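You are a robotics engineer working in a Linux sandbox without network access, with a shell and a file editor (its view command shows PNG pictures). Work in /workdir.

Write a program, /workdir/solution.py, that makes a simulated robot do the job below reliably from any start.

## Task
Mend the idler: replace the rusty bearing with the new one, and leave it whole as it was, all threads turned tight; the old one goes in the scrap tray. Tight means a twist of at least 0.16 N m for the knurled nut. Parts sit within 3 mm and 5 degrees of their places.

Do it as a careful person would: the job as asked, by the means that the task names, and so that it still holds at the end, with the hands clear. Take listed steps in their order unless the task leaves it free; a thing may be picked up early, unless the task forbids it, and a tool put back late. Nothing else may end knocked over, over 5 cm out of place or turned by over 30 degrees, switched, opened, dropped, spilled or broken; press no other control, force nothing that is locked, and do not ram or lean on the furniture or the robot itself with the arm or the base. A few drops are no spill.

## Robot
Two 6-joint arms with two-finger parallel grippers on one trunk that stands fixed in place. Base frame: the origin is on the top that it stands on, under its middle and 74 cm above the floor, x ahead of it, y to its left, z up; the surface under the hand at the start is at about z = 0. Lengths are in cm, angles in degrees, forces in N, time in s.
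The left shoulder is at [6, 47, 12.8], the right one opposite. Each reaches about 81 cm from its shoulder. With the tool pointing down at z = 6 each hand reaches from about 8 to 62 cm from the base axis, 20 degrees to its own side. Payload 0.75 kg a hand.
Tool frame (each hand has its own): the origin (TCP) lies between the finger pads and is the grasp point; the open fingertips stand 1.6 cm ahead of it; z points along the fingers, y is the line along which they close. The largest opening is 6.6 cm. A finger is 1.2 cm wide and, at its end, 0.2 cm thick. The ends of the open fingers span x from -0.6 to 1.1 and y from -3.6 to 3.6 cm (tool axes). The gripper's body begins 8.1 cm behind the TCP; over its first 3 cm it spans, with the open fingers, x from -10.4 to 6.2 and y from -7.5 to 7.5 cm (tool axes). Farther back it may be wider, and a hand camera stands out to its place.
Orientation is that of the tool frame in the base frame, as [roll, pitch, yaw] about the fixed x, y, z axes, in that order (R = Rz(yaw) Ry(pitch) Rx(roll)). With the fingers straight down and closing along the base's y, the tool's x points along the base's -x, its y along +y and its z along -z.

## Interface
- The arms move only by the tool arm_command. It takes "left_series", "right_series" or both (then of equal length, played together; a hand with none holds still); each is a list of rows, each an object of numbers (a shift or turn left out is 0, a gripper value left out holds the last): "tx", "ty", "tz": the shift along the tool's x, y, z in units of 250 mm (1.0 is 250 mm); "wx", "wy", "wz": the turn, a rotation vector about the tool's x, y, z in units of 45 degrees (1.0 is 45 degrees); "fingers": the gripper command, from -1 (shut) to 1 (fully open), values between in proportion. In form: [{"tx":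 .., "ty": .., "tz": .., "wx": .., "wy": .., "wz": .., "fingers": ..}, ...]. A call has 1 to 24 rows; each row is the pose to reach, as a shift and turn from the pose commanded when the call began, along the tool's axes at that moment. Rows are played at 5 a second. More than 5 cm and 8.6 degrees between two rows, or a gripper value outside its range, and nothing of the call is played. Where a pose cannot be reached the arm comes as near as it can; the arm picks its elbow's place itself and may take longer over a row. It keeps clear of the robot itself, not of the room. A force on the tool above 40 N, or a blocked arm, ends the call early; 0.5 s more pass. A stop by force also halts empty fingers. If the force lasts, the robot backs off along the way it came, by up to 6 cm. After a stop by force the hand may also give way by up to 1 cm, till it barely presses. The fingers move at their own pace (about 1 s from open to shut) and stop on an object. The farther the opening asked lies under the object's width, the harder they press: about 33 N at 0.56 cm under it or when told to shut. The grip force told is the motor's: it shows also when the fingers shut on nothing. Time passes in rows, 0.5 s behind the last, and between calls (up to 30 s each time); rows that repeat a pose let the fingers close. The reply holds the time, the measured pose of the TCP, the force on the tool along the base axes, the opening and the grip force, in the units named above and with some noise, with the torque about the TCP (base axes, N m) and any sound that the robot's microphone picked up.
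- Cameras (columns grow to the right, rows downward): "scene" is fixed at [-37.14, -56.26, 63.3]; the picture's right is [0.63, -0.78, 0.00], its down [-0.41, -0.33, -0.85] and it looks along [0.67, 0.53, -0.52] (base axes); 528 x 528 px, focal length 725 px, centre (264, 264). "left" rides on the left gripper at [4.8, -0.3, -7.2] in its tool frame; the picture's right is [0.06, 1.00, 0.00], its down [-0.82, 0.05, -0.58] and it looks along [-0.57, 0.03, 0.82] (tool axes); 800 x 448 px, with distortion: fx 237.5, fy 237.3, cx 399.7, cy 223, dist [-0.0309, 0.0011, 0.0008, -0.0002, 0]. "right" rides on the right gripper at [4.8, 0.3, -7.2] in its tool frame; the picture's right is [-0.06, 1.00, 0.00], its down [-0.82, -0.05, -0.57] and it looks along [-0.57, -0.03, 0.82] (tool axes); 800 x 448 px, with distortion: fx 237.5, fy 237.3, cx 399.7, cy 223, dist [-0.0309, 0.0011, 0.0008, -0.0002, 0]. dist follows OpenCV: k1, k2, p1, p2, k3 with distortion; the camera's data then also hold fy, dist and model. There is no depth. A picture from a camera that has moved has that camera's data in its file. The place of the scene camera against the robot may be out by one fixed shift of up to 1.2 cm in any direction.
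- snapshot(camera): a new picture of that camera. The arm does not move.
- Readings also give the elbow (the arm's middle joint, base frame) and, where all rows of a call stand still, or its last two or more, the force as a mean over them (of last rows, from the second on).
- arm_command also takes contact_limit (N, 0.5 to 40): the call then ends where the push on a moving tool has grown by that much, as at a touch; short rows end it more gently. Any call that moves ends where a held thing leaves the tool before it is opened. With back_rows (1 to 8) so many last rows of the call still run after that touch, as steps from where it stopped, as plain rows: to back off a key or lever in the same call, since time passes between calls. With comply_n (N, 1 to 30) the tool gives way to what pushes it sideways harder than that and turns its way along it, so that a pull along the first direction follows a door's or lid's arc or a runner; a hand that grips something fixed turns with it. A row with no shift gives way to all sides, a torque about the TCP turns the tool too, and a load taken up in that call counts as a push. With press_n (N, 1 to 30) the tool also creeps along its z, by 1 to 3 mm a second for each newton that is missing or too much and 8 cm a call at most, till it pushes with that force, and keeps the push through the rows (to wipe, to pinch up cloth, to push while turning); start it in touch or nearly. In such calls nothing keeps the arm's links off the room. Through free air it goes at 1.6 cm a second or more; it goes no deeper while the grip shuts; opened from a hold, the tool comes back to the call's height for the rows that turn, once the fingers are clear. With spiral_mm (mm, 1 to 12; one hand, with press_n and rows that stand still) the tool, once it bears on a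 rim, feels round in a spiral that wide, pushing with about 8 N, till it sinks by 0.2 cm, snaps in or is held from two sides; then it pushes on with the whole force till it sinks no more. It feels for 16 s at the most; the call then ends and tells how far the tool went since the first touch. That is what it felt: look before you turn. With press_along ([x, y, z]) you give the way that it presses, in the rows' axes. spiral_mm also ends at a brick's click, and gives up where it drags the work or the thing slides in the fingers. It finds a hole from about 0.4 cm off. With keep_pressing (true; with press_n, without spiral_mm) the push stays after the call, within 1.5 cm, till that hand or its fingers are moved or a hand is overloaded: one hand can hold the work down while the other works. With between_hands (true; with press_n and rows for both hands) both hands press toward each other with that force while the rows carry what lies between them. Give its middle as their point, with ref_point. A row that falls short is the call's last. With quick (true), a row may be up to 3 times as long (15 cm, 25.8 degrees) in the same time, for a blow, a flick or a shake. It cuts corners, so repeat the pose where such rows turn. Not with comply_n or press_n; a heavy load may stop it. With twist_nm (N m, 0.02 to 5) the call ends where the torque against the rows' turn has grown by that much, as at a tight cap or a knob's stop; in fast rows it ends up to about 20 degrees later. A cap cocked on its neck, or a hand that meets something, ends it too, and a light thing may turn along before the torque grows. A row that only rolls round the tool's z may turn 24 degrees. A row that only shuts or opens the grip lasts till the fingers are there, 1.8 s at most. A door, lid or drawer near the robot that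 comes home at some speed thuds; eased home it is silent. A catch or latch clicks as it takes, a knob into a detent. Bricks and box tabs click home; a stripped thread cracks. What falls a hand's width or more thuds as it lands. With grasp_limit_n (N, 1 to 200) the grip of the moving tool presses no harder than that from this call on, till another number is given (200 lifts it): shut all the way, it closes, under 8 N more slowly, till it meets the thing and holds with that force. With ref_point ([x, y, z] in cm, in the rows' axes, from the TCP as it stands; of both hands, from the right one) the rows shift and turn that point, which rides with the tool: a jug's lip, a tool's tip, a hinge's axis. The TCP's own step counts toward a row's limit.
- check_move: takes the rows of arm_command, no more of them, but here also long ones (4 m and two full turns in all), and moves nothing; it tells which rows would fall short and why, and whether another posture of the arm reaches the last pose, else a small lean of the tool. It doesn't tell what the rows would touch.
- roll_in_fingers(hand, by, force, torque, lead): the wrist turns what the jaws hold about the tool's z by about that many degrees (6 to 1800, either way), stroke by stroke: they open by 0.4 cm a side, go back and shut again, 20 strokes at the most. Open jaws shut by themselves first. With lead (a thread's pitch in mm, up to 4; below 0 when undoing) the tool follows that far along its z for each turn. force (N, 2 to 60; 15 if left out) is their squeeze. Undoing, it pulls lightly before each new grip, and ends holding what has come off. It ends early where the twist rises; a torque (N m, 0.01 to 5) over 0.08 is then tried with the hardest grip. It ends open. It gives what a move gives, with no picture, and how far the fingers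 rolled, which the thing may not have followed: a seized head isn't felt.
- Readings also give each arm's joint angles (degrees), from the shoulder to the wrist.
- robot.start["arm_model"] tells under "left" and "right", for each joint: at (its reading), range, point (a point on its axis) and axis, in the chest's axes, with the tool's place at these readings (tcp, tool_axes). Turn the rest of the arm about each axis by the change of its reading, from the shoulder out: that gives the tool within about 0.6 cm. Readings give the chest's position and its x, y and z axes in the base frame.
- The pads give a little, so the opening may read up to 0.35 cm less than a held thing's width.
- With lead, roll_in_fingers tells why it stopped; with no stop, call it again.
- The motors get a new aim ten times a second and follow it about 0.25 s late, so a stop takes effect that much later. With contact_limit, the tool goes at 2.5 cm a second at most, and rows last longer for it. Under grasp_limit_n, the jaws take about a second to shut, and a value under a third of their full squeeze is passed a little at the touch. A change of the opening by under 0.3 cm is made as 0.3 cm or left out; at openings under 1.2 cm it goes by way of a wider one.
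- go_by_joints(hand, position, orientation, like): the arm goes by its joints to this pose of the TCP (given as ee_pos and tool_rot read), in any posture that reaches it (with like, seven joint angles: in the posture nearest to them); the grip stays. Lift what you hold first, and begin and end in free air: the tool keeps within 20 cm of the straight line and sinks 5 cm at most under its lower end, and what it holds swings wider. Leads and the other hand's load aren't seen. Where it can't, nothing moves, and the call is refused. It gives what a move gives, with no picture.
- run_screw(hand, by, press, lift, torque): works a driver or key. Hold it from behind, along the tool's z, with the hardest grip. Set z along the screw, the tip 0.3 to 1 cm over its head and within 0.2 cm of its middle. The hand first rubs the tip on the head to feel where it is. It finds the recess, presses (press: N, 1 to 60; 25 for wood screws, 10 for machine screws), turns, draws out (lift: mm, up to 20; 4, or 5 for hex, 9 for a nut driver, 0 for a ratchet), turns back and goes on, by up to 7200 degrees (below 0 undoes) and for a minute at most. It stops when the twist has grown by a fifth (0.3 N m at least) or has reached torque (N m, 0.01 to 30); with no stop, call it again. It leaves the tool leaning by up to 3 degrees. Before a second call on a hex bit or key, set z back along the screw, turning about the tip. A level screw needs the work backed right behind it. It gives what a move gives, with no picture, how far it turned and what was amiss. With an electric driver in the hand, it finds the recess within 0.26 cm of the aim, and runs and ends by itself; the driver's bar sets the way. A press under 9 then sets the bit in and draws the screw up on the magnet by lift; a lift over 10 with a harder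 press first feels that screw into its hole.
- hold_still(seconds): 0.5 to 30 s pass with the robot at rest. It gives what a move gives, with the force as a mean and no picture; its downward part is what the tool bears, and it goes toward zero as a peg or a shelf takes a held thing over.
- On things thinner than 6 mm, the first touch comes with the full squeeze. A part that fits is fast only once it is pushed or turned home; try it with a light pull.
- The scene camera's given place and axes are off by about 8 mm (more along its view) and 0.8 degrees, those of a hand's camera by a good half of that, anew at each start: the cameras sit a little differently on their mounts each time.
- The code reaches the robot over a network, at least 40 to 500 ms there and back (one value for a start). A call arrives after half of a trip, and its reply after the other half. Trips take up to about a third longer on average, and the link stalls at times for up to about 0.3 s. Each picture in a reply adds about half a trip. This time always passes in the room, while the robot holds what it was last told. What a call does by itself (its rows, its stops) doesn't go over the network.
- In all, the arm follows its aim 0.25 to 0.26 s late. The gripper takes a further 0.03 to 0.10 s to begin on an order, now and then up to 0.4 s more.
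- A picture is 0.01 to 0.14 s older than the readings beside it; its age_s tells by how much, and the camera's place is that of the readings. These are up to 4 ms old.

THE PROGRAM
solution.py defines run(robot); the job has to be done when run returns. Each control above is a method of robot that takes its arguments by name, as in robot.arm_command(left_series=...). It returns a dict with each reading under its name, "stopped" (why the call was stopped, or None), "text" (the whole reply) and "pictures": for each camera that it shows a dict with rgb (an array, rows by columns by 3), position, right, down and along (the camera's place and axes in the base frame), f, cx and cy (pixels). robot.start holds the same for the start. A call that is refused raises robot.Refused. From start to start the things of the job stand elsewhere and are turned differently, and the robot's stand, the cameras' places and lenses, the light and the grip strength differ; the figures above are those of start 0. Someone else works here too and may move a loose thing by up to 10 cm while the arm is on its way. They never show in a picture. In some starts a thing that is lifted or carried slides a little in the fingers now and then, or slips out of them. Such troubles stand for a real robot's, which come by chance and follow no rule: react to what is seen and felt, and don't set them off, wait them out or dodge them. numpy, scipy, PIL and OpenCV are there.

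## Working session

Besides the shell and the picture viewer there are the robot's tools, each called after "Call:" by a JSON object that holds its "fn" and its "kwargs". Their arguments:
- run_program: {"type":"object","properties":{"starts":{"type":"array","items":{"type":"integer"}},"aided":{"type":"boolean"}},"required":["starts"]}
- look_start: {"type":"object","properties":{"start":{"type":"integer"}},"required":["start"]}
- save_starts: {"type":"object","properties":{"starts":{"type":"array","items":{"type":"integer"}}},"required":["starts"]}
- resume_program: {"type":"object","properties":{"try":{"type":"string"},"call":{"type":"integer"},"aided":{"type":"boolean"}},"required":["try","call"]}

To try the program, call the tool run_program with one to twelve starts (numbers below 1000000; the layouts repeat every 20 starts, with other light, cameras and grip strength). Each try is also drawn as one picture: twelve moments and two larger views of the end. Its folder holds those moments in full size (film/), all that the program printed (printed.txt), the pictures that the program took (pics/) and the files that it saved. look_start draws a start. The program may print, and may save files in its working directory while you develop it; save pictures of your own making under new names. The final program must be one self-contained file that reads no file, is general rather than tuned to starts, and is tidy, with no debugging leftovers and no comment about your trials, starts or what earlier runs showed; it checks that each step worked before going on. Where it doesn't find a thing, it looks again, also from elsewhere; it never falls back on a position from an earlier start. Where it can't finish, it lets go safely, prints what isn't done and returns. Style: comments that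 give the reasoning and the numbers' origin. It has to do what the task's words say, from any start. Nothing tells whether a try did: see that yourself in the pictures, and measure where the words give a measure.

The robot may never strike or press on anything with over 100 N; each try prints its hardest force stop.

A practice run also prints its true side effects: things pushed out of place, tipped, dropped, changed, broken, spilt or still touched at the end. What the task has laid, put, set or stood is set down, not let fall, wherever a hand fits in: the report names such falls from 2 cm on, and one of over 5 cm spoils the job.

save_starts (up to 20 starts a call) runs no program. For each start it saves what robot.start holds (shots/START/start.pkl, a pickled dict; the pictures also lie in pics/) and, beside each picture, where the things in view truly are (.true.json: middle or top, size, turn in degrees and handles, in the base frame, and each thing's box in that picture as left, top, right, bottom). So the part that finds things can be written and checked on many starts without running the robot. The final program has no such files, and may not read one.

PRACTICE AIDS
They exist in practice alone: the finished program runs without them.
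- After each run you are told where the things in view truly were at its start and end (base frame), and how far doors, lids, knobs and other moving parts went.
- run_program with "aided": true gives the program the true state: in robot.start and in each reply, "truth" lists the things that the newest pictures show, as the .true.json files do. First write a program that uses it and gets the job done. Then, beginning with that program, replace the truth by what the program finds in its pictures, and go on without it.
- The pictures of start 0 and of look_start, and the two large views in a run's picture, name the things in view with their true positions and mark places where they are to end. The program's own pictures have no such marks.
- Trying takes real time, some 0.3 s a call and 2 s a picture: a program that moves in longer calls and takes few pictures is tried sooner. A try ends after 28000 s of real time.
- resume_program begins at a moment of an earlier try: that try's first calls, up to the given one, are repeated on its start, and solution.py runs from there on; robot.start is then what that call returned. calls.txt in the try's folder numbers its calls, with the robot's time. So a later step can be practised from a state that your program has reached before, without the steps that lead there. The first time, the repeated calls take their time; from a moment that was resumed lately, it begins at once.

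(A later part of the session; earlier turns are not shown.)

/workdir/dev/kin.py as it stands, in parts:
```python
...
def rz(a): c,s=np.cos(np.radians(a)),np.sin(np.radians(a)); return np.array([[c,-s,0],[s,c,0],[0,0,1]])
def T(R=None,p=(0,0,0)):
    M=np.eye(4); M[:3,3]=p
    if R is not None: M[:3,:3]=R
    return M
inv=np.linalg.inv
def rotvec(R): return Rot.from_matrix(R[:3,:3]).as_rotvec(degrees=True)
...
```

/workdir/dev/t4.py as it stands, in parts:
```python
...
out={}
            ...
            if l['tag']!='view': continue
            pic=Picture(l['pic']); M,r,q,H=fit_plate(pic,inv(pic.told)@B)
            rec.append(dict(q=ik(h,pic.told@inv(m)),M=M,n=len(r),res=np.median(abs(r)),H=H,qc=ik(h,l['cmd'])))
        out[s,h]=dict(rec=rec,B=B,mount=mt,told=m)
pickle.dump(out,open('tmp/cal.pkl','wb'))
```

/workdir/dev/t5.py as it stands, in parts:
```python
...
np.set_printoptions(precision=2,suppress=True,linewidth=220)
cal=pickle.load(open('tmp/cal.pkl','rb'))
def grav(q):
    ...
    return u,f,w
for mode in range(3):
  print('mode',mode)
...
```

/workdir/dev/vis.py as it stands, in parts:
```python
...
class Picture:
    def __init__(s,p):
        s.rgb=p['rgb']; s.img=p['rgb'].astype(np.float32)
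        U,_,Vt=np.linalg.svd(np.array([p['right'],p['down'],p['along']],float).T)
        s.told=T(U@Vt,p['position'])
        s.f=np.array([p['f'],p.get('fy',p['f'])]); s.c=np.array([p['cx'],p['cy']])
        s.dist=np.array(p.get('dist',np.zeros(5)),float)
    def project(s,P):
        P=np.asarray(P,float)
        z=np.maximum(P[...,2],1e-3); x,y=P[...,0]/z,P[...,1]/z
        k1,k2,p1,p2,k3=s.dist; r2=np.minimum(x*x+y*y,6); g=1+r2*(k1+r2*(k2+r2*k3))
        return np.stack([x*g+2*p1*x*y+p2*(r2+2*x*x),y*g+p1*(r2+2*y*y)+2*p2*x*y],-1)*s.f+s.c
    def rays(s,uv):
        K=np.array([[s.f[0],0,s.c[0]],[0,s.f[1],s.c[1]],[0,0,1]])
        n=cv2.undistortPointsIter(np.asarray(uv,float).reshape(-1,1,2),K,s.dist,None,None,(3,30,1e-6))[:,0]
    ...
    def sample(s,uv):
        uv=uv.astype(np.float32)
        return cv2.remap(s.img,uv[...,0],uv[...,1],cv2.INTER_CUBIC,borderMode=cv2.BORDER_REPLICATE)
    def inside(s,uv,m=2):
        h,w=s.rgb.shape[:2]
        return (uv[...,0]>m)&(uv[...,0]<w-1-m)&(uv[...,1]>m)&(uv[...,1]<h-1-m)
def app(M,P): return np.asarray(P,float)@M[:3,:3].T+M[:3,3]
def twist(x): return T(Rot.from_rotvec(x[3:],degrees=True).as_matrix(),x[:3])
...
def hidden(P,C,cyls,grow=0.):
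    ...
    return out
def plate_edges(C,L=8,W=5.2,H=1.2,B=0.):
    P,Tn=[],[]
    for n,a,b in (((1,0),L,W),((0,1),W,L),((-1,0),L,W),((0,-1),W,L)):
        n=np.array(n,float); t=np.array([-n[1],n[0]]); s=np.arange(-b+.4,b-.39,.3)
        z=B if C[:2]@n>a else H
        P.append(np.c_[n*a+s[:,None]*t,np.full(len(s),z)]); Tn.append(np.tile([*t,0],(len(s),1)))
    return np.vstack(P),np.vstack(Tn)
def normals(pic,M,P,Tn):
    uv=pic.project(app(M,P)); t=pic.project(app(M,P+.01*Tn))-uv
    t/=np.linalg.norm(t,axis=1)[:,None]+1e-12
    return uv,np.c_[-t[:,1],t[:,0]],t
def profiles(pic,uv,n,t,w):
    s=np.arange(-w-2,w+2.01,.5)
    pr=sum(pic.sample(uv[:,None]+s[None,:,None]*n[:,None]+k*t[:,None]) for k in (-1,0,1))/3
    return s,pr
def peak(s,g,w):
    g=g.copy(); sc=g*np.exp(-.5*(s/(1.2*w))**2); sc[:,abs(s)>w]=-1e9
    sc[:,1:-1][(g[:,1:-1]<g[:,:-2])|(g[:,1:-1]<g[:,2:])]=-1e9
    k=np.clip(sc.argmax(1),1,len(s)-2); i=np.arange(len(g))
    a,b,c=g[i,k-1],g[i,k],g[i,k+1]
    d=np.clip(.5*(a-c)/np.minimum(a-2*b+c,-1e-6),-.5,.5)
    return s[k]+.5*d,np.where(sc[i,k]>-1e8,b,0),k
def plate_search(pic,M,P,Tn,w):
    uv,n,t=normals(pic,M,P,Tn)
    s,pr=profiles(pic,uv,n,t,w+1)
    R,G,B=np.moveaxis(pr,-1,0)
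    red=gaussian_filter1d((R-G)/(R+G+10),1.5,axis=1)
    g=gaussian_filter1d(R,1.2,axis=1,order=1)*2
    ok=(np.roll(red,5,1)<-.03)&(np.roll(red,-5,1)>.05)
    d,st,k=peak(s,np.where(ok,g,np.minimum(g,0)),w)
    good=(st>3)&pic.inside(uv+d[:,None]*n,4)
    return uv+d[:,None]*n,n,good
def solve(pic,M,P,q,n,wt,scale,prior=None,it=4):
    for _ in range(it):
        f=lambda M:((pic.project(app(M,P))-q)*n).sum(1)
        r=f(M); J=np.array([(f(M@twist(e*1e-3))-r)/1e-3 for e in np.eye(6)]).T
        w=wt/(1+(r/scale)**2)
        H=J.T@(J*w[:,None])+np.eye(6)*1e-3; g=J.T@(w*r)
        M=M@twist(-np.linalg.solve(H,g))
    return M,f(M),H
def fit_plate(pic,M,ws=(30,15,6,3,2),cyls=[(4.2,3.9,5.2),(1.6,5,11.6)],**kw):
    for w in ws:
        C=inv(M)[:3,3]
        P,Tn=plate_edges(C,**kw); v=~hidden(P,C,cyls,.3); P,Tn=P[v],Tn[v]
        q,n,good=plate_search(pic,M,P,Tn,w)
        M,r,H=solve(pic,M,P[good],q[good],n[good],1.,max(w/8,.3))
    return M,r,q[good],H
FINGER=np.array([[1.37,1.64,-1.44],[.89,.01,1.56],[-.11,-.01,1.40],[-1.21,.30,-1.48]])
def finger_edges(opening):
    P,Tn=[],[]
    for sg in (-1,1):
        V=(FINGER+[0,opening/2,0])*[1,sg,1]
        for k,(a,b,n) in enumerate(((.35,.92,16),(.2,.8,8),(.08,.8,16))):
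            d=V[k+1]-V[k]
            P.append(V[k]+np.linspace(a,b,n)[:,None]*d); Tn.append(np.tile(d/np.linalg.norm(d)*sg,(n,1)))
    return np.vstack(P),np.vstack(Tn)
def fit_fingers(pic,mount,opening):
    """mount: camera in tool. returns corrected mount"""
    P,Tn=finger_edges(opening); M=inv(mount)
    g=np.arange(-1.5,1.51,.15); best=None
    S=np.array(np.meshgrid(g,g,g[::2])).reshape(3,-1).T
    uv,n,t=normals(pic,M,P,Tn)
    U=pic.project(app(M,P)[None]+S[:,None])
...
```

View /workdir/tmp/a.png

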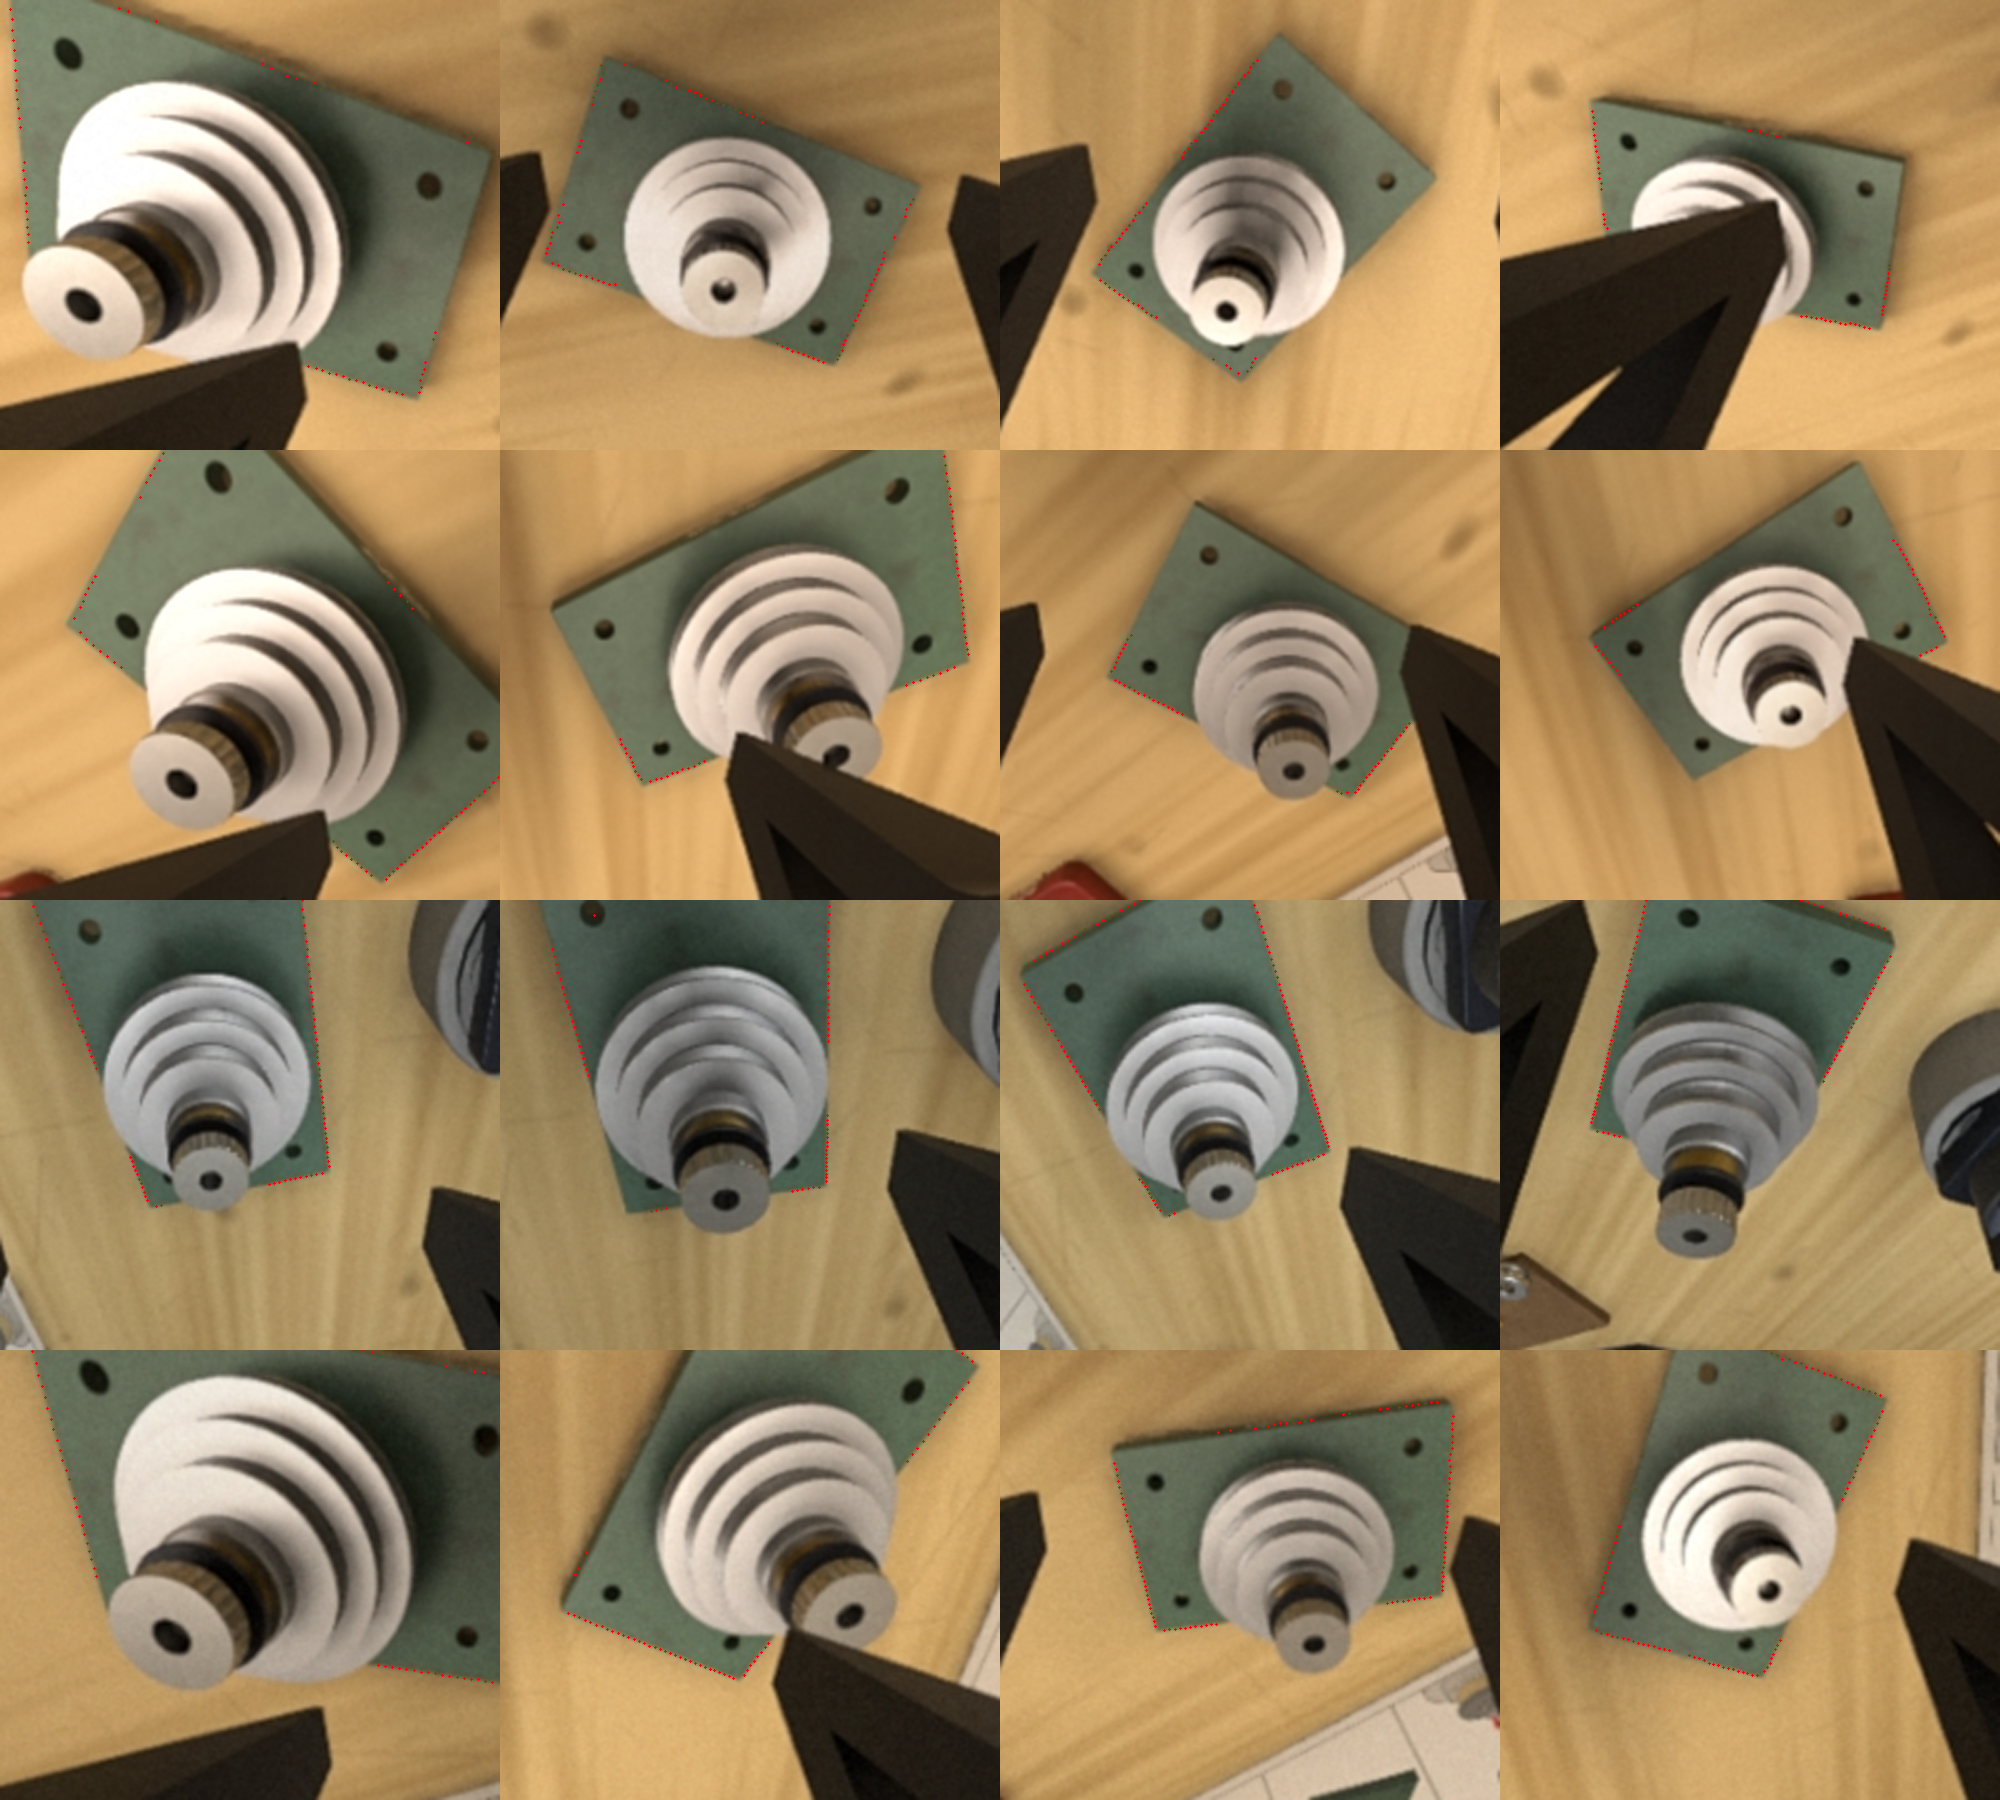

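```bash
cd /workdir; cat > dev/t7.py <<'EOF'
exec(open('dev/kin.py').read()); exec(open('dev/vis.py').read())
np.set_printoptions(precision=2,suppress=True,linewidth=220)
import json
def wood(img):
    a=img[::3,::3].reshape(-1,3)+1; L=np.log(a); rg,gb=L[:,0]-L[:,1],L[:,1]-L[:,2]
    ok=(gb>.4)&(gb<1)&(rg>0)&(rg<.5)&(a[:,0]>80)
    return np.median(a[ok],0),np.median(rg[ok]),np.median(gb[ok]),ok.mean()
for i in range(20):
    d=pickle.load(open(f'shots/{i}/start.pkl','rb')); s=f'{i:2d} '
    pic=Picture(d['pictures']['scene']); w=wood(pic.img)
    s+=f'wood {w[0]} {w[1]:.2f} {w[2]:.2f} {w[3]:.2f}'
    th={t['name']:t for t in json.load(open(f'shots/{i}/pics/000_scene.true.json'))['things']}
    for n,off in (('idler bracket',[[6,0,1.4],[-6,0,1.4]]),('scrap tray',[[0,0,.4]]),('spares board',[[3,2,.8],[-3,-2,.8],[3,-2,.8]])):
        if n not in th: s+=' -'; continue
        t=th[n]; uv=pic.project(app(inv(pic.told)@T(rz(t['yaw']),[*t['centre'][:2],0]),off))
        c=pic.sample(uv[None]+np.array([[[0,0]],[[1,1]],[[-1,-1]]])).mean(0); c=c[np.argmin(c[:,0]/c[:,1])] if n[0]=='i' else np.median(c,0); L=np.log(c)
        s+=f' | {n[:6]} {c[1]/w[0][1]:.2f} {L[0]-L[1]-w[1]:.2f} {L[1]-L[2]-w[2]:.2f}'
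    for h in ('left','right'):
        w=wood(Picture(d['pictures'][h]).img); s+=f' | {h[0]} {w[1]:.2f} {w[2]:.2f}'
    print(s)
ims=[]
for i in (0,1,10,12,15,19):
    d=pickle.load(open(f'shots/{i}/start.pkl','rb')); pic=Picture(d['pictures']['scene'])
    th={t['name']:t for t in json.load(open(f'shots/{i}/pics/000_scene.true.json'))['things']}
    c=pic.project(app(inv(pic.told),th['idler bracket']['centre'])).astype(int)
    ims.append(cv2.resize((255*(pic.img[c[1]-55:c[1]+65,c[0]-70:c[0]+70,::-1]/255)**.7).astype(np.uint8),None,fx=4.5,fy=4.5,interpolation=cv2.INTER_CUBIC))
cv2.imwrite('tmp/a.png',np.vstack([np.hstack(ims[:3]),np.hstack(ims[3:])]))
EOF
python3 dev/t7.py
```

```text
 0 wood [164. 133.  83.] 0.21 0.46 0.39 | idler  0.69 -0.41 -0.22 | scrap  0.33 0.73 -0.17 | spares 0.56 0.10 0.01 | l 0.21 0.45 | r 0.21 0.46
 1 wood [157. 124.  75.] 0.23 0.50 0.40 | idler  0.34 -0.37 -0.18 | scrap  0.24 0.83 -0.18 | spares 0.15 -0.12 -0.24 | l 0.26 0.50 | r 0.17 0.45
 2 wood [157. 128.  81.] 0.20 0.46 0.37 | idler  0.67 -0.38 -0.23 | scrap  0.34 0.63 -0.18 | spares 0.51 0.09 -0.00 | l 0.20 0.45 | r 0.18 0.45
 3 wood [169. 130.  78.] 0.26 0.52 0.30 | idler  0.36 -0.39 -0.20 | scrap  0.32 -0.16 -0.36 | spares 0.48 0.12 0.07 | l 0.24 0.53 | r 0.22 0.48
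 4 wood [141. 108.  66.] 0.26 0.49 0.27 | idler  0.49 -0.37 -0.14 | scrap  0.34 0.68 -0.17 | spares 0.39 0.16 0.22 | l 0.20 0.51 | r 0.22 0.45
 5 wood [129. 102.  63.] 0.24 0.47 0.27 | idler  0.67 -0.44 -0.24 | scrap  0.34 0.75 -0.23 | spares 0.57 -0.03 0.01 | l 0.22 0.47 | r 0.24 0.48
 6 wood [155. 119.  72.] 0.25 0.50 0.51 | idler  0.73 -0.40 -0.25 | scrap  0.31 0.76 -0.18 | spares 0.49 0.11 0.04 | l 0.27 0.51 | r 0.25 0.50
 7 wood [136. 109.  67.] 0.21 0.48 0.39 | idler  0.45 -0.42 -0.19 | scrap  0.31 0.75 -0.18 | spares 0.46 0.13 0.07 | l 0.22 0.49 | r 0.20 0.47
 8 wood [156. 120.  70.] 0.26 0.53 0.55 | idler  0.65 -0.15 -0.35 | scrap  0.34 0.60 -0.21 | spares 0.55 0.07 0.04 | l 0.22 0.49 | r 0.21 0.48
 9 wood [154. 128.  81.] 0.18 0.46 0.38 | idler  0.50 -0.40 -0.20 | scrap  0.32 0.75 -0.18 | spares 0.43 0.10 0.05 | l 0.25 0.50 | r 0.22 0.48
10 wood [141. 109.  65.] 0.26 0.51 0.32 | idler  0.68 -0.42 -0.22 | scrap  0.27 0.90 -0.07 | spares 0.56 0.04 -0.07 | l 0.21 0.47 | r 0.23 0.48
11 wood [178. 135.  81.] 0.28 0.51 0.39 | idler  0.50 -0.32 -0.22 | scrap  0.38 0.51 -0.19 | spares 0.43 -0.12 -0.26 | l 0.25 0.49 | r 0.23 0.45
12 wood [156. 125.  81.] 0.22 0.43 0.38 | idler  0.43 -0.40 -0.19 | scrap  0.35 0.65 -0.23 | spares 0.39 0.10 0.05 | l 0.24 0.48 | r 0.23 0.46
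13 wood [129. 104.  67.] 0.21 0.43 0.25 | idler  0.55 -0.40 -0.23 | scrap  0.41 0.54 -0.25 | spares 0.52 0.11 0.03 | l 0.23 0.44 | r 0.21 0.44
14 wood [161. 128.  83.] 0.23 0.44 0.37 | idler  0.59 -0.36 -0.23 | scrap  0.33 0.78 -0.21 | spares 0.44 0.14 0.05 | l 0.22 0.44 | r 0.20 0.43
15 wood [144. 118.  77.] 0.19 0.42 0.19 | idler  0.63 -0.44 -0.24 | scrap  0.38 0.71 -0.25 | spares 0.47 0.08 0.04 | l 0.20 0.43 | r 0.18 0.42
16 wood [172. 132.  78.] 0.26 0.52 0.41 | idler  0.68 -0.36 -0.24 | scrap  0.34 0.65 -0.17 | spares 0.50 0.08 0.06 | l 0.27 0.53 | r 0.25 0.53
17 wood [135. 108.  68.] 0.22 0.47 0.48 | idler  0.74 -0.38 -0.26 | scrap  0.35 0.73 -0.23 | spares 0.50 -0.05 0.05 | l 0.23 0.50 | r 0.23 0.49
18 wood [149. 114.  69.] 0.26 0.50 0.50 | idler  0.72 -0.38 -0.24 | scrap  0.31 0.73 -0.25 | spares 0.55 0.10 0.03 | l 0.22 0.50 | r 0.20 0.47
19 wood [169. 140.  89.] 0.19 0.44 0.21 | idler  0.44 -0.32 -0.11 | scrap  0.18 -0.11 -0.38 | spares 0.60 0.05 -0.00 | l 0.20 0.46 | r 0.17 0.43
```

View /workdir/tmp/a.png

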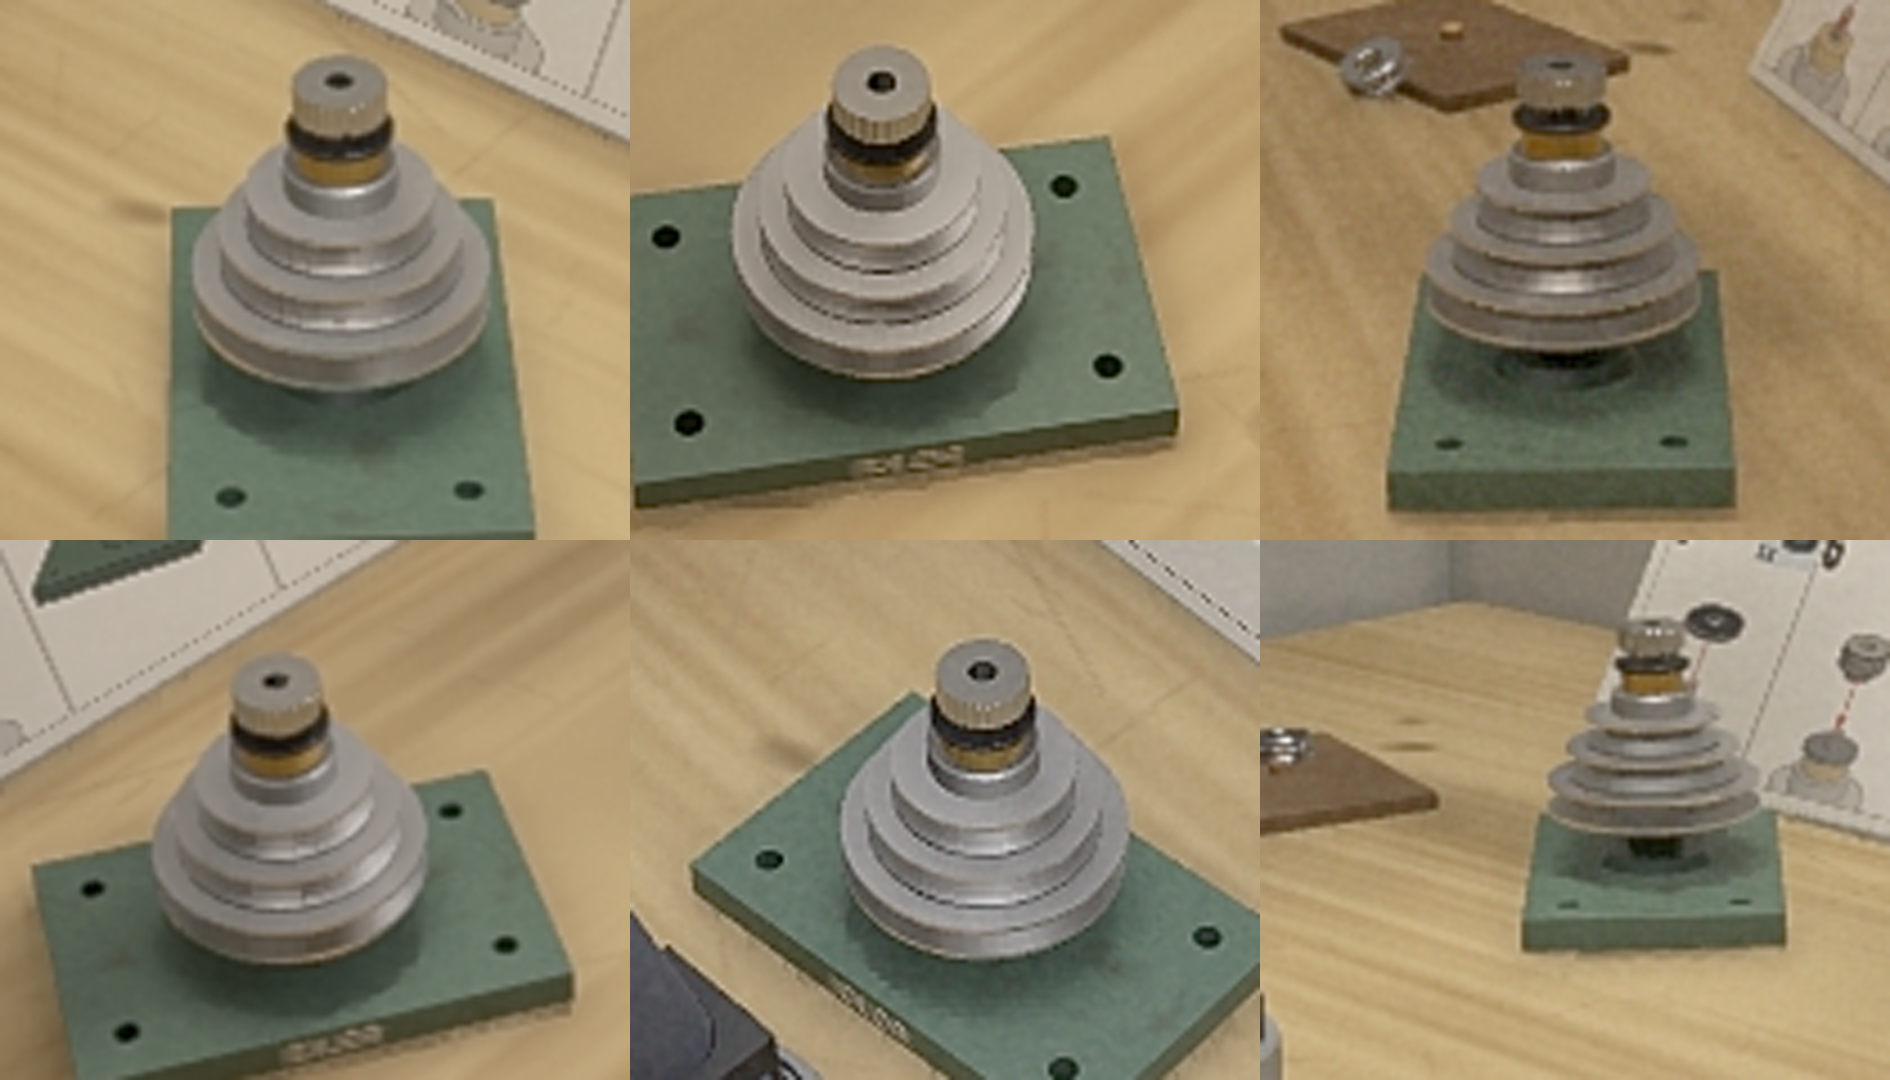

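```bash
cd /workdir; python3 - <<'EOF'
s=open('dev/vis.py').read()
s=s.replace("""        s.dist=np.array(p.get('dist',np.zeros(5)),float)
""","""        s.dist=np.array(p.get('dist',np.zeros(5)),float)
        a=s.img[::3,::3].reshape(-1,3)+1; L=np.log(a); rg,gb=L[:,0]-L[:,1],L[:,1]-L[:,2]
        ok=(gb>.35)&(gb<1)&(rg>.05)&(rg<.45)&(a[:,0]>70)
        s.wood=np.median(a[ok],0) if ok.sum()>50 else np.array([150.,120,75])
    def tones(s,rgb):
        L=np.log((np.maximum(rgb,0)+3)/(s.wood+3)); rg,gb=L[...,0]-L[...,1],L[...,1]-L[...,2]
        return L[...,1],rg,gb
""")
s=s.replace("H=1.2,B=0.","H=1.4,B=0.")
a=s.index("def plate_search"); b=s.index("FINGER=")
s=s[:a]+'''def plate_search(pic,M,P,Tn,w):
    uv,n,t=normals(pic,M,P,Tn)
    s,pr=profiles(pic,uv,n,t,w+2)
    lum,rg,gb=pic.tones(gaussian_filter1d(pr,1.5,axis=1))
    g=gaussian_filter1d(pr[...,0],1.2,axis=1,order=1)*2
    ok=(np.roll(rg,6,1)<-.17)&(np.roll(rg,-5,1)>-.12)&(np.roll(gb,-5,1)>-.15)
    d,st,k=peak(s,np.where(ok,g,np.minimum(g,0)),w)
    good=(st>3)&pic.inside(uv+d[:,None]*n,4)
    return uv+d[:,None]*n,n,good
def solve(pic,M,P,q,n,wt,scale,M0,W0,it=4):
    for _ in range(it):
        f=lambda M:((pic.project(app(M,P))-q)*n).sum(1)
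        r=f(M); J=np.array([(f(M@twist(e*1e-3))-r)/1e-3 for e in np.eye(6)]).T
        w=wt/(1+(r/scale)**2); D=inv(M0)@M
        H=J.T@(J*w[:,None]); g=J.T@(w*r)+W0@np.r_[D[:3,3],rotvec(D)]
        M=M@twist(-np.linalg.solve(H+W0,g))
    return M,f(M),H
def plan_view(pic,M,z,half,cell):
    g=np.arange(-half,half+cell/2,cell); X,Y=np.meshgrid(g,g)
    Pc=app(M,np.stack([X,Y,X*0+z],-1)); uv=pic.project(Pc)
    return pic.sample(uv),pic.inside(uv,1)&(Pc[...,2]>.3*np.linalg.norm(Pc,axis=-1)),g
def coarse_plate(pic,M,half=20,yaws=range(-8,9,2),cell=.25):
    im,seen,g=plan_view(pic,M,1.4,half,cell)
    lum,rg,gb=pic.tones(cv2.GaussianBlur(im,(0,0),1))
    green=seen&(.5*gb-rg>.14)&(lum>-1.5); wood=seen&(rg>-.12)&(gb>-.15)&(lum>-.9)
    k=np.arange(-11,11.01,cell); X,Y=np.meshgrid(k,k); best=(-1e9,)
    for a in yaws:
        u,v=np.einsum('ij,ikl->jkl',rz(a)[:2,:2],[X,Y])
        inner=(abs(u)<8)&(abs(v)<5.2); rim=(abs(u)<9.2)&(abs(v)<6.4)&~inner
        f=lambda m,K:cv2.filter2D(m.astype(np.float32),-1,K.astype(np.float32),borderType=cv2.BORDER_CONSTANT)
        S=f(green*1.-wood,inner)+f(wood*1.-green,rim)*.5
        i,j=np.unravel_index(S.argmax(),S.shape)
        if S[i,j]>best[0]: best=(S[i,j],T(rz(a),[g[j],g[i],0]))
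    return M@best[1],best[0]*cell**2
def fit_plate(pic,M,ws=(10,6,3,2),cyls=[(4.2,3.9,5.2),(1.6,5,11.6)],W0=np.diag([1/2]*3+[1/4]*3)**2,**kw):
    M0=M
    for w in ws:
        C=inv(M)[:3,3]
        P,Tn=plate_edges(C,**kw); v=~hidden(P,C,cyls,.3); P,Tn=P[v],Tn[v]
        q,n,good=plate_search(pic,M,P,Tn,w)
        M,r,H=solve(pic,M,P[good],q[good],n[good],1/max(w/4,.5)**2,max(w/6,.3),M0,W0)
    return M,r,q[good],H
'''+s[b:]
open('dev/vis.py','w').write(s)
s=open('dev/t4.py').read()
s=s.replace("M,r,q,H=fit_plate(pic,inv(pic.told)@B)","M,r,q,H=fit_plate(pic,coarse_plate(pic,inv(pic.told)@B)[0])").replace("rec.append(dict(","rec.append(dict(pic=l['pic'],")
s=s.replace("        out[s,h]","        print([(r['n'],round(float(r['res']),2)) for r in rec])\n        out[s,h]")
open('dev/t4.py','w').write(s)
s=open('dev/t5.py').read().replace("range(3)","(0,2)").replace("*.3**2+","*.6**2+")
open('dev/t5.py','w').write(s)
EOF
python3 dev/t4.py | grep '^\[(' | cut -c1-200 | head -8;  python3 dev/t5.py
```

```text
[(126, 0.18), (114, 0.08), (140, 0.11), (148, 0.1), (147, 0.1), (126, 0.08), (154, 0.1), (133, 0.13), (132, 0.15), (125, 0.1), (138, 0.07), (80, 0.08), (147, 0.12), (122, 0.08), (121, 0.1), (148, 0.11
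[(125, 0.09), (133, 0.08), (99, 0.05), (144, 0.1), (111, 0.05), (109, 0.06), (119, 0.09), (126, 0.08), (93, 0.06), (81, 0.03), (118, 0.04), (122, 0.05), (120, 0.1), (132, 0.05), (98, 0.06), (131, 0.06
[(77, 0.13), (124, 0.12), (145, 0.09), (150, 0.08), (142, 0.08), (100, 0.07), (129, 0.1), (139, 0.11), (107, 0.08), (117, 0.1), (136, 0.07), (90, 0.07), (150, 0.14), (122, 0.06), (154, 0.1), (162, 0.1
[(114, 0.2), (69, 0.07), (83, 0.11), (123, 0.11), (138, 0.1), (122, 0.07), (114, 0.07), (118, 0.07), (119, 0.14), (131, 0.07), (126, 0.08), (112, 0.08), (120, 0.1), (101, 0.1), (136, 0.1), (131, 0.1),
[(129, 0.15), (120, 0.09), (142, 0.09), (139, 0.11), (136, 0.07), (134, 0.09), (115, 0.06), (141, 0.06), (135, 0.1), (134, 0.06), (141, 0.11), (139, 0.06), (140, 0.05), (115, 0.05), (94, 0.05), (148, 
[(122, 0.03), (120, 0.07), (137, 0.04), (137, 0.07), (142, 0.06), (132, 0.04), (123, 0.08), (80, 0.05), (147, 0.1), (145, 0.08), (108, 0.09), (147, 0.05), (136, 0.22), (139, 0.06), (133, 0.08), (136, 
[(122, 0.09), (118, 0.08), (141, 0.11), (130, 0.08), (145, 0.08), (151, 0.08), (130, 0.06), (91, 0.08), (156, 0.09), (146, 0.09), (123, 0.09), (126, 0.06), (139, 0.06), (140, 0.06), (131, 0.06), (80, 
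[(144, 0.06), (117, 0.06), (120, 0.05), (123, 0.05), (130, 0.07), (140, 0.09), (115, 0.05), (137, 0.08), (67, 0.04), (127, 0.09), (146, 0.07), (128, 0.05), (104, 0.04), (111, 0.06), (112, 0.06), (120,
mode 0
1 l 18 off [ 1.04  0.24  0.09 -1.17  1.22 -0.47] mnt [-0.01 -0.06 -0.02] B [-0.   -0.01  0.2 ] flex [0.   0.   0.   0.04] rms [0.15 0.18 0.15 0.31 0.37 0.24] 95
1 r 18 off [ 0.14  0.01  0.24  1.3  -2.46 -0.63] mnt [-0.13 -0.39 -0.02] B [-0.48 -0.01  0.53] flex [-0.    0.    0.    0.14] rms [0.15 0.17 0.12 0.45 0.48 0.18] 81
3 l 18 off [-0.37  0.55  0.04  2.62  0.74  2.18] mnt [ 0.21 -0.08  0.06] B [-0.13  0.    0.31] flex [0.   0.   0.   0.09] rms [0.22 0.23 0.1  0.56 0.43 0.26] 126
3 r 18 off [-0.03 -0.01  0.25  0.77 -0.91 -2.31] mnt [-0.23 -0.43 -0.06] B [-0.03  0.12  0.43] flex [0.   0.   0.   0.18] rms [0.11 0.16 0.12 0.38 0.37 0.13] 64
6 l 18 off [ 0.16 -0.31  0.41 -2.1  -1.68  2.3 ] mnt [ 0.12 -0.23  0.06] B [-0.    0.36 -0.92] flex [0.   0.   0.   0.21] rms [0.15 0.15 0.09 0.32 0.35 0.15] 86
6 r 18 off [ 0.07  0.59 -0.16 -1.3   0.99 -2.61] mnt [-0.1  -0.79 -0.06] B [ 0.03  0.02 -0.77] flex [0.   0.   0.   0.14] rms [0.15 0.11 0.12 0.24 0.48 0.13] 55
10 l 18 off [-2.36  0.28 -0.55  1.22 -3.54 -3.88] mnt [ 0.2  -0.27 -0.07] B [ 0.64  0.05 -2.17] flex [0.   0.   0.   0.23] rms [0.32 0.23 0.24 0.5  0.84 0.17] 109
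10 r 18 off [-0.96 -0.38  0.5   2.57 -0.26 -0.92] mnt [-0.18 -0.13 -0.03] B [-0.2   0.   -0.22] flex [-0.   0.   0.   0.2] rms [0.07 0.2  0.08 0.51 0.15 0.21] 51
11 l 18 off [-0.54  0.55 -0.17  2.72  1.03 -0.39] mnt [ 0.33 -0.56 -0.02] B [-0.25 -0.01  0.43] flex [0.   0.   0.   0.12] rms [0.15 0.19 0.11 0.42 0.34 0.15] 93
11 r 18 off [-0.05 -0.24 -0.01  0.64 -0.38  0.42] mnt [-0.54 -0.11  0.02] B [-0.15  0.02  0.41] flex [0.   0.   0.   0.32] rms [0.13 0.2  0.1  0.47 0.4  0.22] 99
12 l 18 off [-2.13  0.42  0.    2.76 -4.91 -2.25] mnt [ 0.05  0.02 -0.06] B [ 0.03  1.14 -1.18] flex [0.   0.   0.   0.17] rms [0.17 0.27 0.16 0.55 0.46 0.18] 184
12 r 18 off [ 0.37  0.16  0.12 -0.8  -0.35 -2.72] mnt [ 0.05 -0.48 -0.07] B [-0.01 -0.   -0.  ] flex [0.   0.   0.   0.27] rms [0.09 0.13 0.09 0.32 0.28 0.16] 49
15 l 18 off [ 0.21  0.36 -0.02  1.45  1.62 -2.54] mnt [-0.06  0.45 -0.06] B [-0.07 -0.01  0.72] flex [0.   0.   0.   0.09] rms [0.21 0.21 0.08 0.59 0.48 0.13] 83
15 r 18 off [ 1.47 -0.12 -0.32  1.29 -3.78 -3.82] mnt [-0.15 -0.57 -0.07] B [-0.61  0.01  1.94] flex [0.   0.   0.   0.31] rms [0.08 0.1  0.04 0.23 0.16 0.07] 67
18 l 18 off [-0.62  0.17  0.05  2.79  0.47  0.  ] mnt [0.02 0.04 0.  ] B [-0.15 -0.08 -0.2 ] flex [0.   0.   0.   0.14] rms [0.17 0.23 0.14 0.5  0.5  0.16] 79
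18 r 18 off [-0.82 -0.46 -0.02  3.07 -0.6  -2.02] mnt [ 0.05 -0.15 -0.06] B [-0.29 -0.   -0.11] flex [0.   0.   0.   0.24] rms [0.13 0.13 0.06 0.27 0.28 0.11] 68
mode 2
1 l 18 off [ 0.73 -0.52  1.11 -1.16  1.03 -0.56] mnt [-0.02 -0.1  -0.02] B [ 0.05 -0.39 -0.01] flex [ 0.49 -0.21 -0.12  0.04] rms [0.14 0.18 0.15 0.31 0.37 0.24] 87
1 r 18 off [ 0.18 -0.09  1.43  1.3  -2.56 -0.64] mnt [-0.14 -0.37 -0.02] B [-0.49 -0.07  0.6 ] flex [ 0.09 -1.12  0.14  0.15] rms [0.15 0.18 0.12 0.46 0.48 0.18] 62
3 l 18 off [-0.33 -0.26 -0.82  2.61  0.7   2.06] mnt [ 0.19 -0.15  0.06] B [-0.51  0.14  0.45] flex [ 0.47  1.68 -0.07  0.13] rms [0.21 0.22 0.1  0.55 0.42 0.25] 113
3 r 18 off [-0.02 -0.09  0.96  0.76 -1.07 -2.3 ] mnt [-0.25 -0.41 -0.06] B [-0.06  0.15  0.44] flex [ 0.18 -0.63 -0.15  0.13] rms [0.11 0.16 0.12 0.39 0.37 0.13] 56
6 l 18 off [ 0.19 -0.91  3.16 -2.07 -1.82  2.26] mnt [ 0.09 -0.25  0.06] B [-0.05  0.2  -0.87] flex [ 0.43 -2.25  0.05  0.26] rms [0.12 0.14 0.08 0.31 0.3  0.14] 64
6 r 18 off [ 0.13  0.36  1.29 -1.32  1.03 -2.62] mnt [-0.11 -0.82 -0.06] B [ 0.13  0.08 -0.7 ] flex [ 0.01 -1.25  0.19  0.22] rms [0.16 0.11 0.12 0.24 0.49 0.13] 50
10 l 18 off [-1.3  -0.    0.03  1.25 -3.51 -3.9 ] mnt [ 0.19 -0.28 -0.07] B [ 0.08  0.8  -1.1 ] flex [ 0.2  -0.5   0.21  0.34] rms [0.32 0.23 0.24 0.5  0.86 0.17] 77
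10 r 18 off [-0.77 -0.62  1.69  2.53 -0.38 -0.92] mnt [-0.19 -0.1  -0.03] B [-0.22 -0.16 -0.03] flex [ 0.16 -1.02  0.19  0.23] rms [0.07 0.2  0.08 0.53 0.16 0.22] 40
11 l 18 off [-0.46  0.15  0.57  2.66  0.89 -0.45] mnt [ 0.32 -0.59 -0.02] B [-0.45 -0.03  0.57] flex [ 0.19 -0.22 -0.22  0.08] rms [0.15 0.19 0.1  0.41 0.33 0.16] 80
11 r 18 off [-0.11 -0.21  1.62  0.62 -0.52  0.39] mnt [-0.53 -0.09  0.02] B [-0.19  0.12  0.38] flex [-0.08 -1.61  0.3   0.34] rms [0.14 0.21 0.1  0.51 0.42 0.22] 88
12 l 18 off [-2.09 -0.34  0.18  2.84 -4.74 -2.3 ] mnt [ 0.04 -0.   -0.06] B [-0.19  1.08 -1.09] flex [0.69 0.12 0.35 0.41] rms [0.18 0.27 0.15 0.56 0.49 0.18] 130
12 r 18 off [ 0.31  0.25  0.61 -0.8  -0.38 -2.71] mnt [ 0.05 -0.47 -0.07] B [-0.05  0.07 -0.08] flex [-0.04 -0.55 -0.04  0.24] rms [0.09 0.14 0.09 0.32 0.28 0.16] 48
15 l 18 off [ 0.1   0.02  1.83  1.41  1.59 -2.62] mnt [-0.04  0.47 -0.06] B [-0.23 -0.16  0.69] flex [ 0.16 -1.5   0.1   0.11] rms [0.21 0.2  0.08 0.59 0.46 0.13] 76
15 r 18 off [ 0.84  0.05  0.58  1.27 -3.74 -3.91] mnt [-0.16 -0.54 -0.07] B [-0.59  0.59  1.4 ] flex [-0.11 -1.14  0.28  0.36] rms [0.08 0.09 0.03 0.2  0.18 0.07] 36
18 l 18 off [-0.51 -0.07  1.02  2.78  0.53 -0.04] mnt [ 0.04  0.01 -0.  ] B [-0.33 -0.12 -0.05] flex [ 0.12 -0.75 -0.05  0.16] rms [0.18 0.23 0.14 0.49 0.51 0.16] 69
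18 r 18 off [-0.64 -0.75  0.89  3.1  -0.68 -2.02] mnt [ 0.06 -0.14 -0.06] B [-0.24 -0.18  0.08] flex [ 0.21 -0.72  0.15  0.3 ] rms [0.13 0.12 0.06 0.25 0.28 0.11] 55
```

```bash
cd /workdir; cat > dev/t8.py <<'EOF'
exec(open('dev/kin.py').read()); exec(open('dev/vis.py').read())
np.set_printoptions(precision=2,suppress=True,linewidth=220)
cal=pickle.load(open('tmp/cal.pkl','rb'))
rs=np.arange(0.2,4.8,.02); zs=np.arange(1,12.3,.02)
acc=np.zeros((len(zs),len(rs))); top=0; n=0
for (s,h),c in cal.items():
    for r in c['rec']:
        C=inv(r['H']+1e-6*np.eye(6))
        if r['n']<138 or r['res']>.11: continue
        pic=Picture(r['pic']); M=r['M']; cam=inv(M)[:3,3]
        L=np.log(pic.img+10); gx=cv2.Sobel(L,cv2.CV_32F,1,0,ksize=3); gy=cv2.Sobel(L,cv2.CV_32F,0,1,ksize=3)
        G=np.sqrt((gx**2+gy**2).sum(-1)); G=np.minimum(G,3)
        a0=np.arctan2(cam[1],cam[0])
        Rr,Z=np.meshgrid(rs,zs)
        for a in a0+np.radians(np.arange(-100,101,10)):
            uv=pic.project(app(M,np.stack([Rr*np.cos(a),Rr*np.sin(a),Z],-1))).astype(np.float32)
            acc+=cv2.remap(G,uv[...,0],uv[...,1],cv2.INTER_LINEAR)
        im,seen,g=plan_view(pic,M,1.4,9,.02); top=top+im/pic.wood.mean(); n+=1
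print(n)
a=acc[::-1]; a=(a-a.min())/(a.max()-a.min()); a=cv2.cvtColor(cv2.resize((a*255).astype(np.uint8),None,fx=2,fy=2),cv2.COLOR_GRAY2BGR)
for z in range(2,13): y=int((zs[-1]-z)*100); cv2.line(a,(0,y),(12,y),(0,0,255)); cv2.putText(a,str(z),(14,y+4),0,.4,(0,255,255))
for r in range(1,5): x=int((r-.2)*100); cv2.line(a,(x,0),(x,14),(0,0,255))
from scipy.ndimage import maximum_filter
pk=np.argwhere((acc==maximum_filter(acc,15))&(acc>acc.mean()*1.2))
for i,j in pk: print('r %.2f z %.2f %.2f'%(rs[j],zs[i],acc[i,j]/acc.max()))
t=np.clip(top/n*200,0,255).astype(np.uint8)[...,::-1]
m=cv2.GaussianBlur(t[...,1],(0,0),3)
for sx in (-1,1):
  for sy in (-1,1):
    x0,y0=int(450+sx*325),int(450+sy*185); p=m[y0-45:y0+45,x0-45:x0+45].astype(float); k=p<(np.median(p)+p.min())/2
    yy,xx=np.nonzero(k); print((xx.mean()+x0-45-450)*.02,(yy.mean()+y0-45-450)*.02,np.sqrt(k.sum()/np.pi)*.02)
cv2.imwrite('tmp/a.png',np.hstack([a,cv2.resize(t,(a.shape[0],)*2)]))
EOF
time python3 dev/t8.py
```

```text
66
r 0.20 z 2.56 0.62
r 0.54 z 3.54 0.59
r 0.72 z 4.10 0.59
r 4.44 z 4.94 0.99
r 0.20 z 5.26 0.72
r 2.72 z 6.02 0.52
r 0.94 z 6.54 0.72
r 0.20 z 6.76 0.81
r 2.74 z 7.40 0.49
r 1.68 z 7.68 0.86
r 1.62 z 8.90 0.83
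r 1.58 z 9.76 0.93
r 1.36 z 10.30 0.88
r 0.20 z 11.14 1.00
r 1.38 z 11.22 0.76
-6.169064558629777 -3.4088142292490127 0.43963366896860584
-6.180718309859156 3.4114507042253512 0.4252058505622813
6.221673758865247 -3.4002553191489358 0.4237060016186435
6.238347232752085 3.4152236542835475 0.40980519268375304
real	0m17.897s
user	0m17.638s
sys	0m1.837s
```

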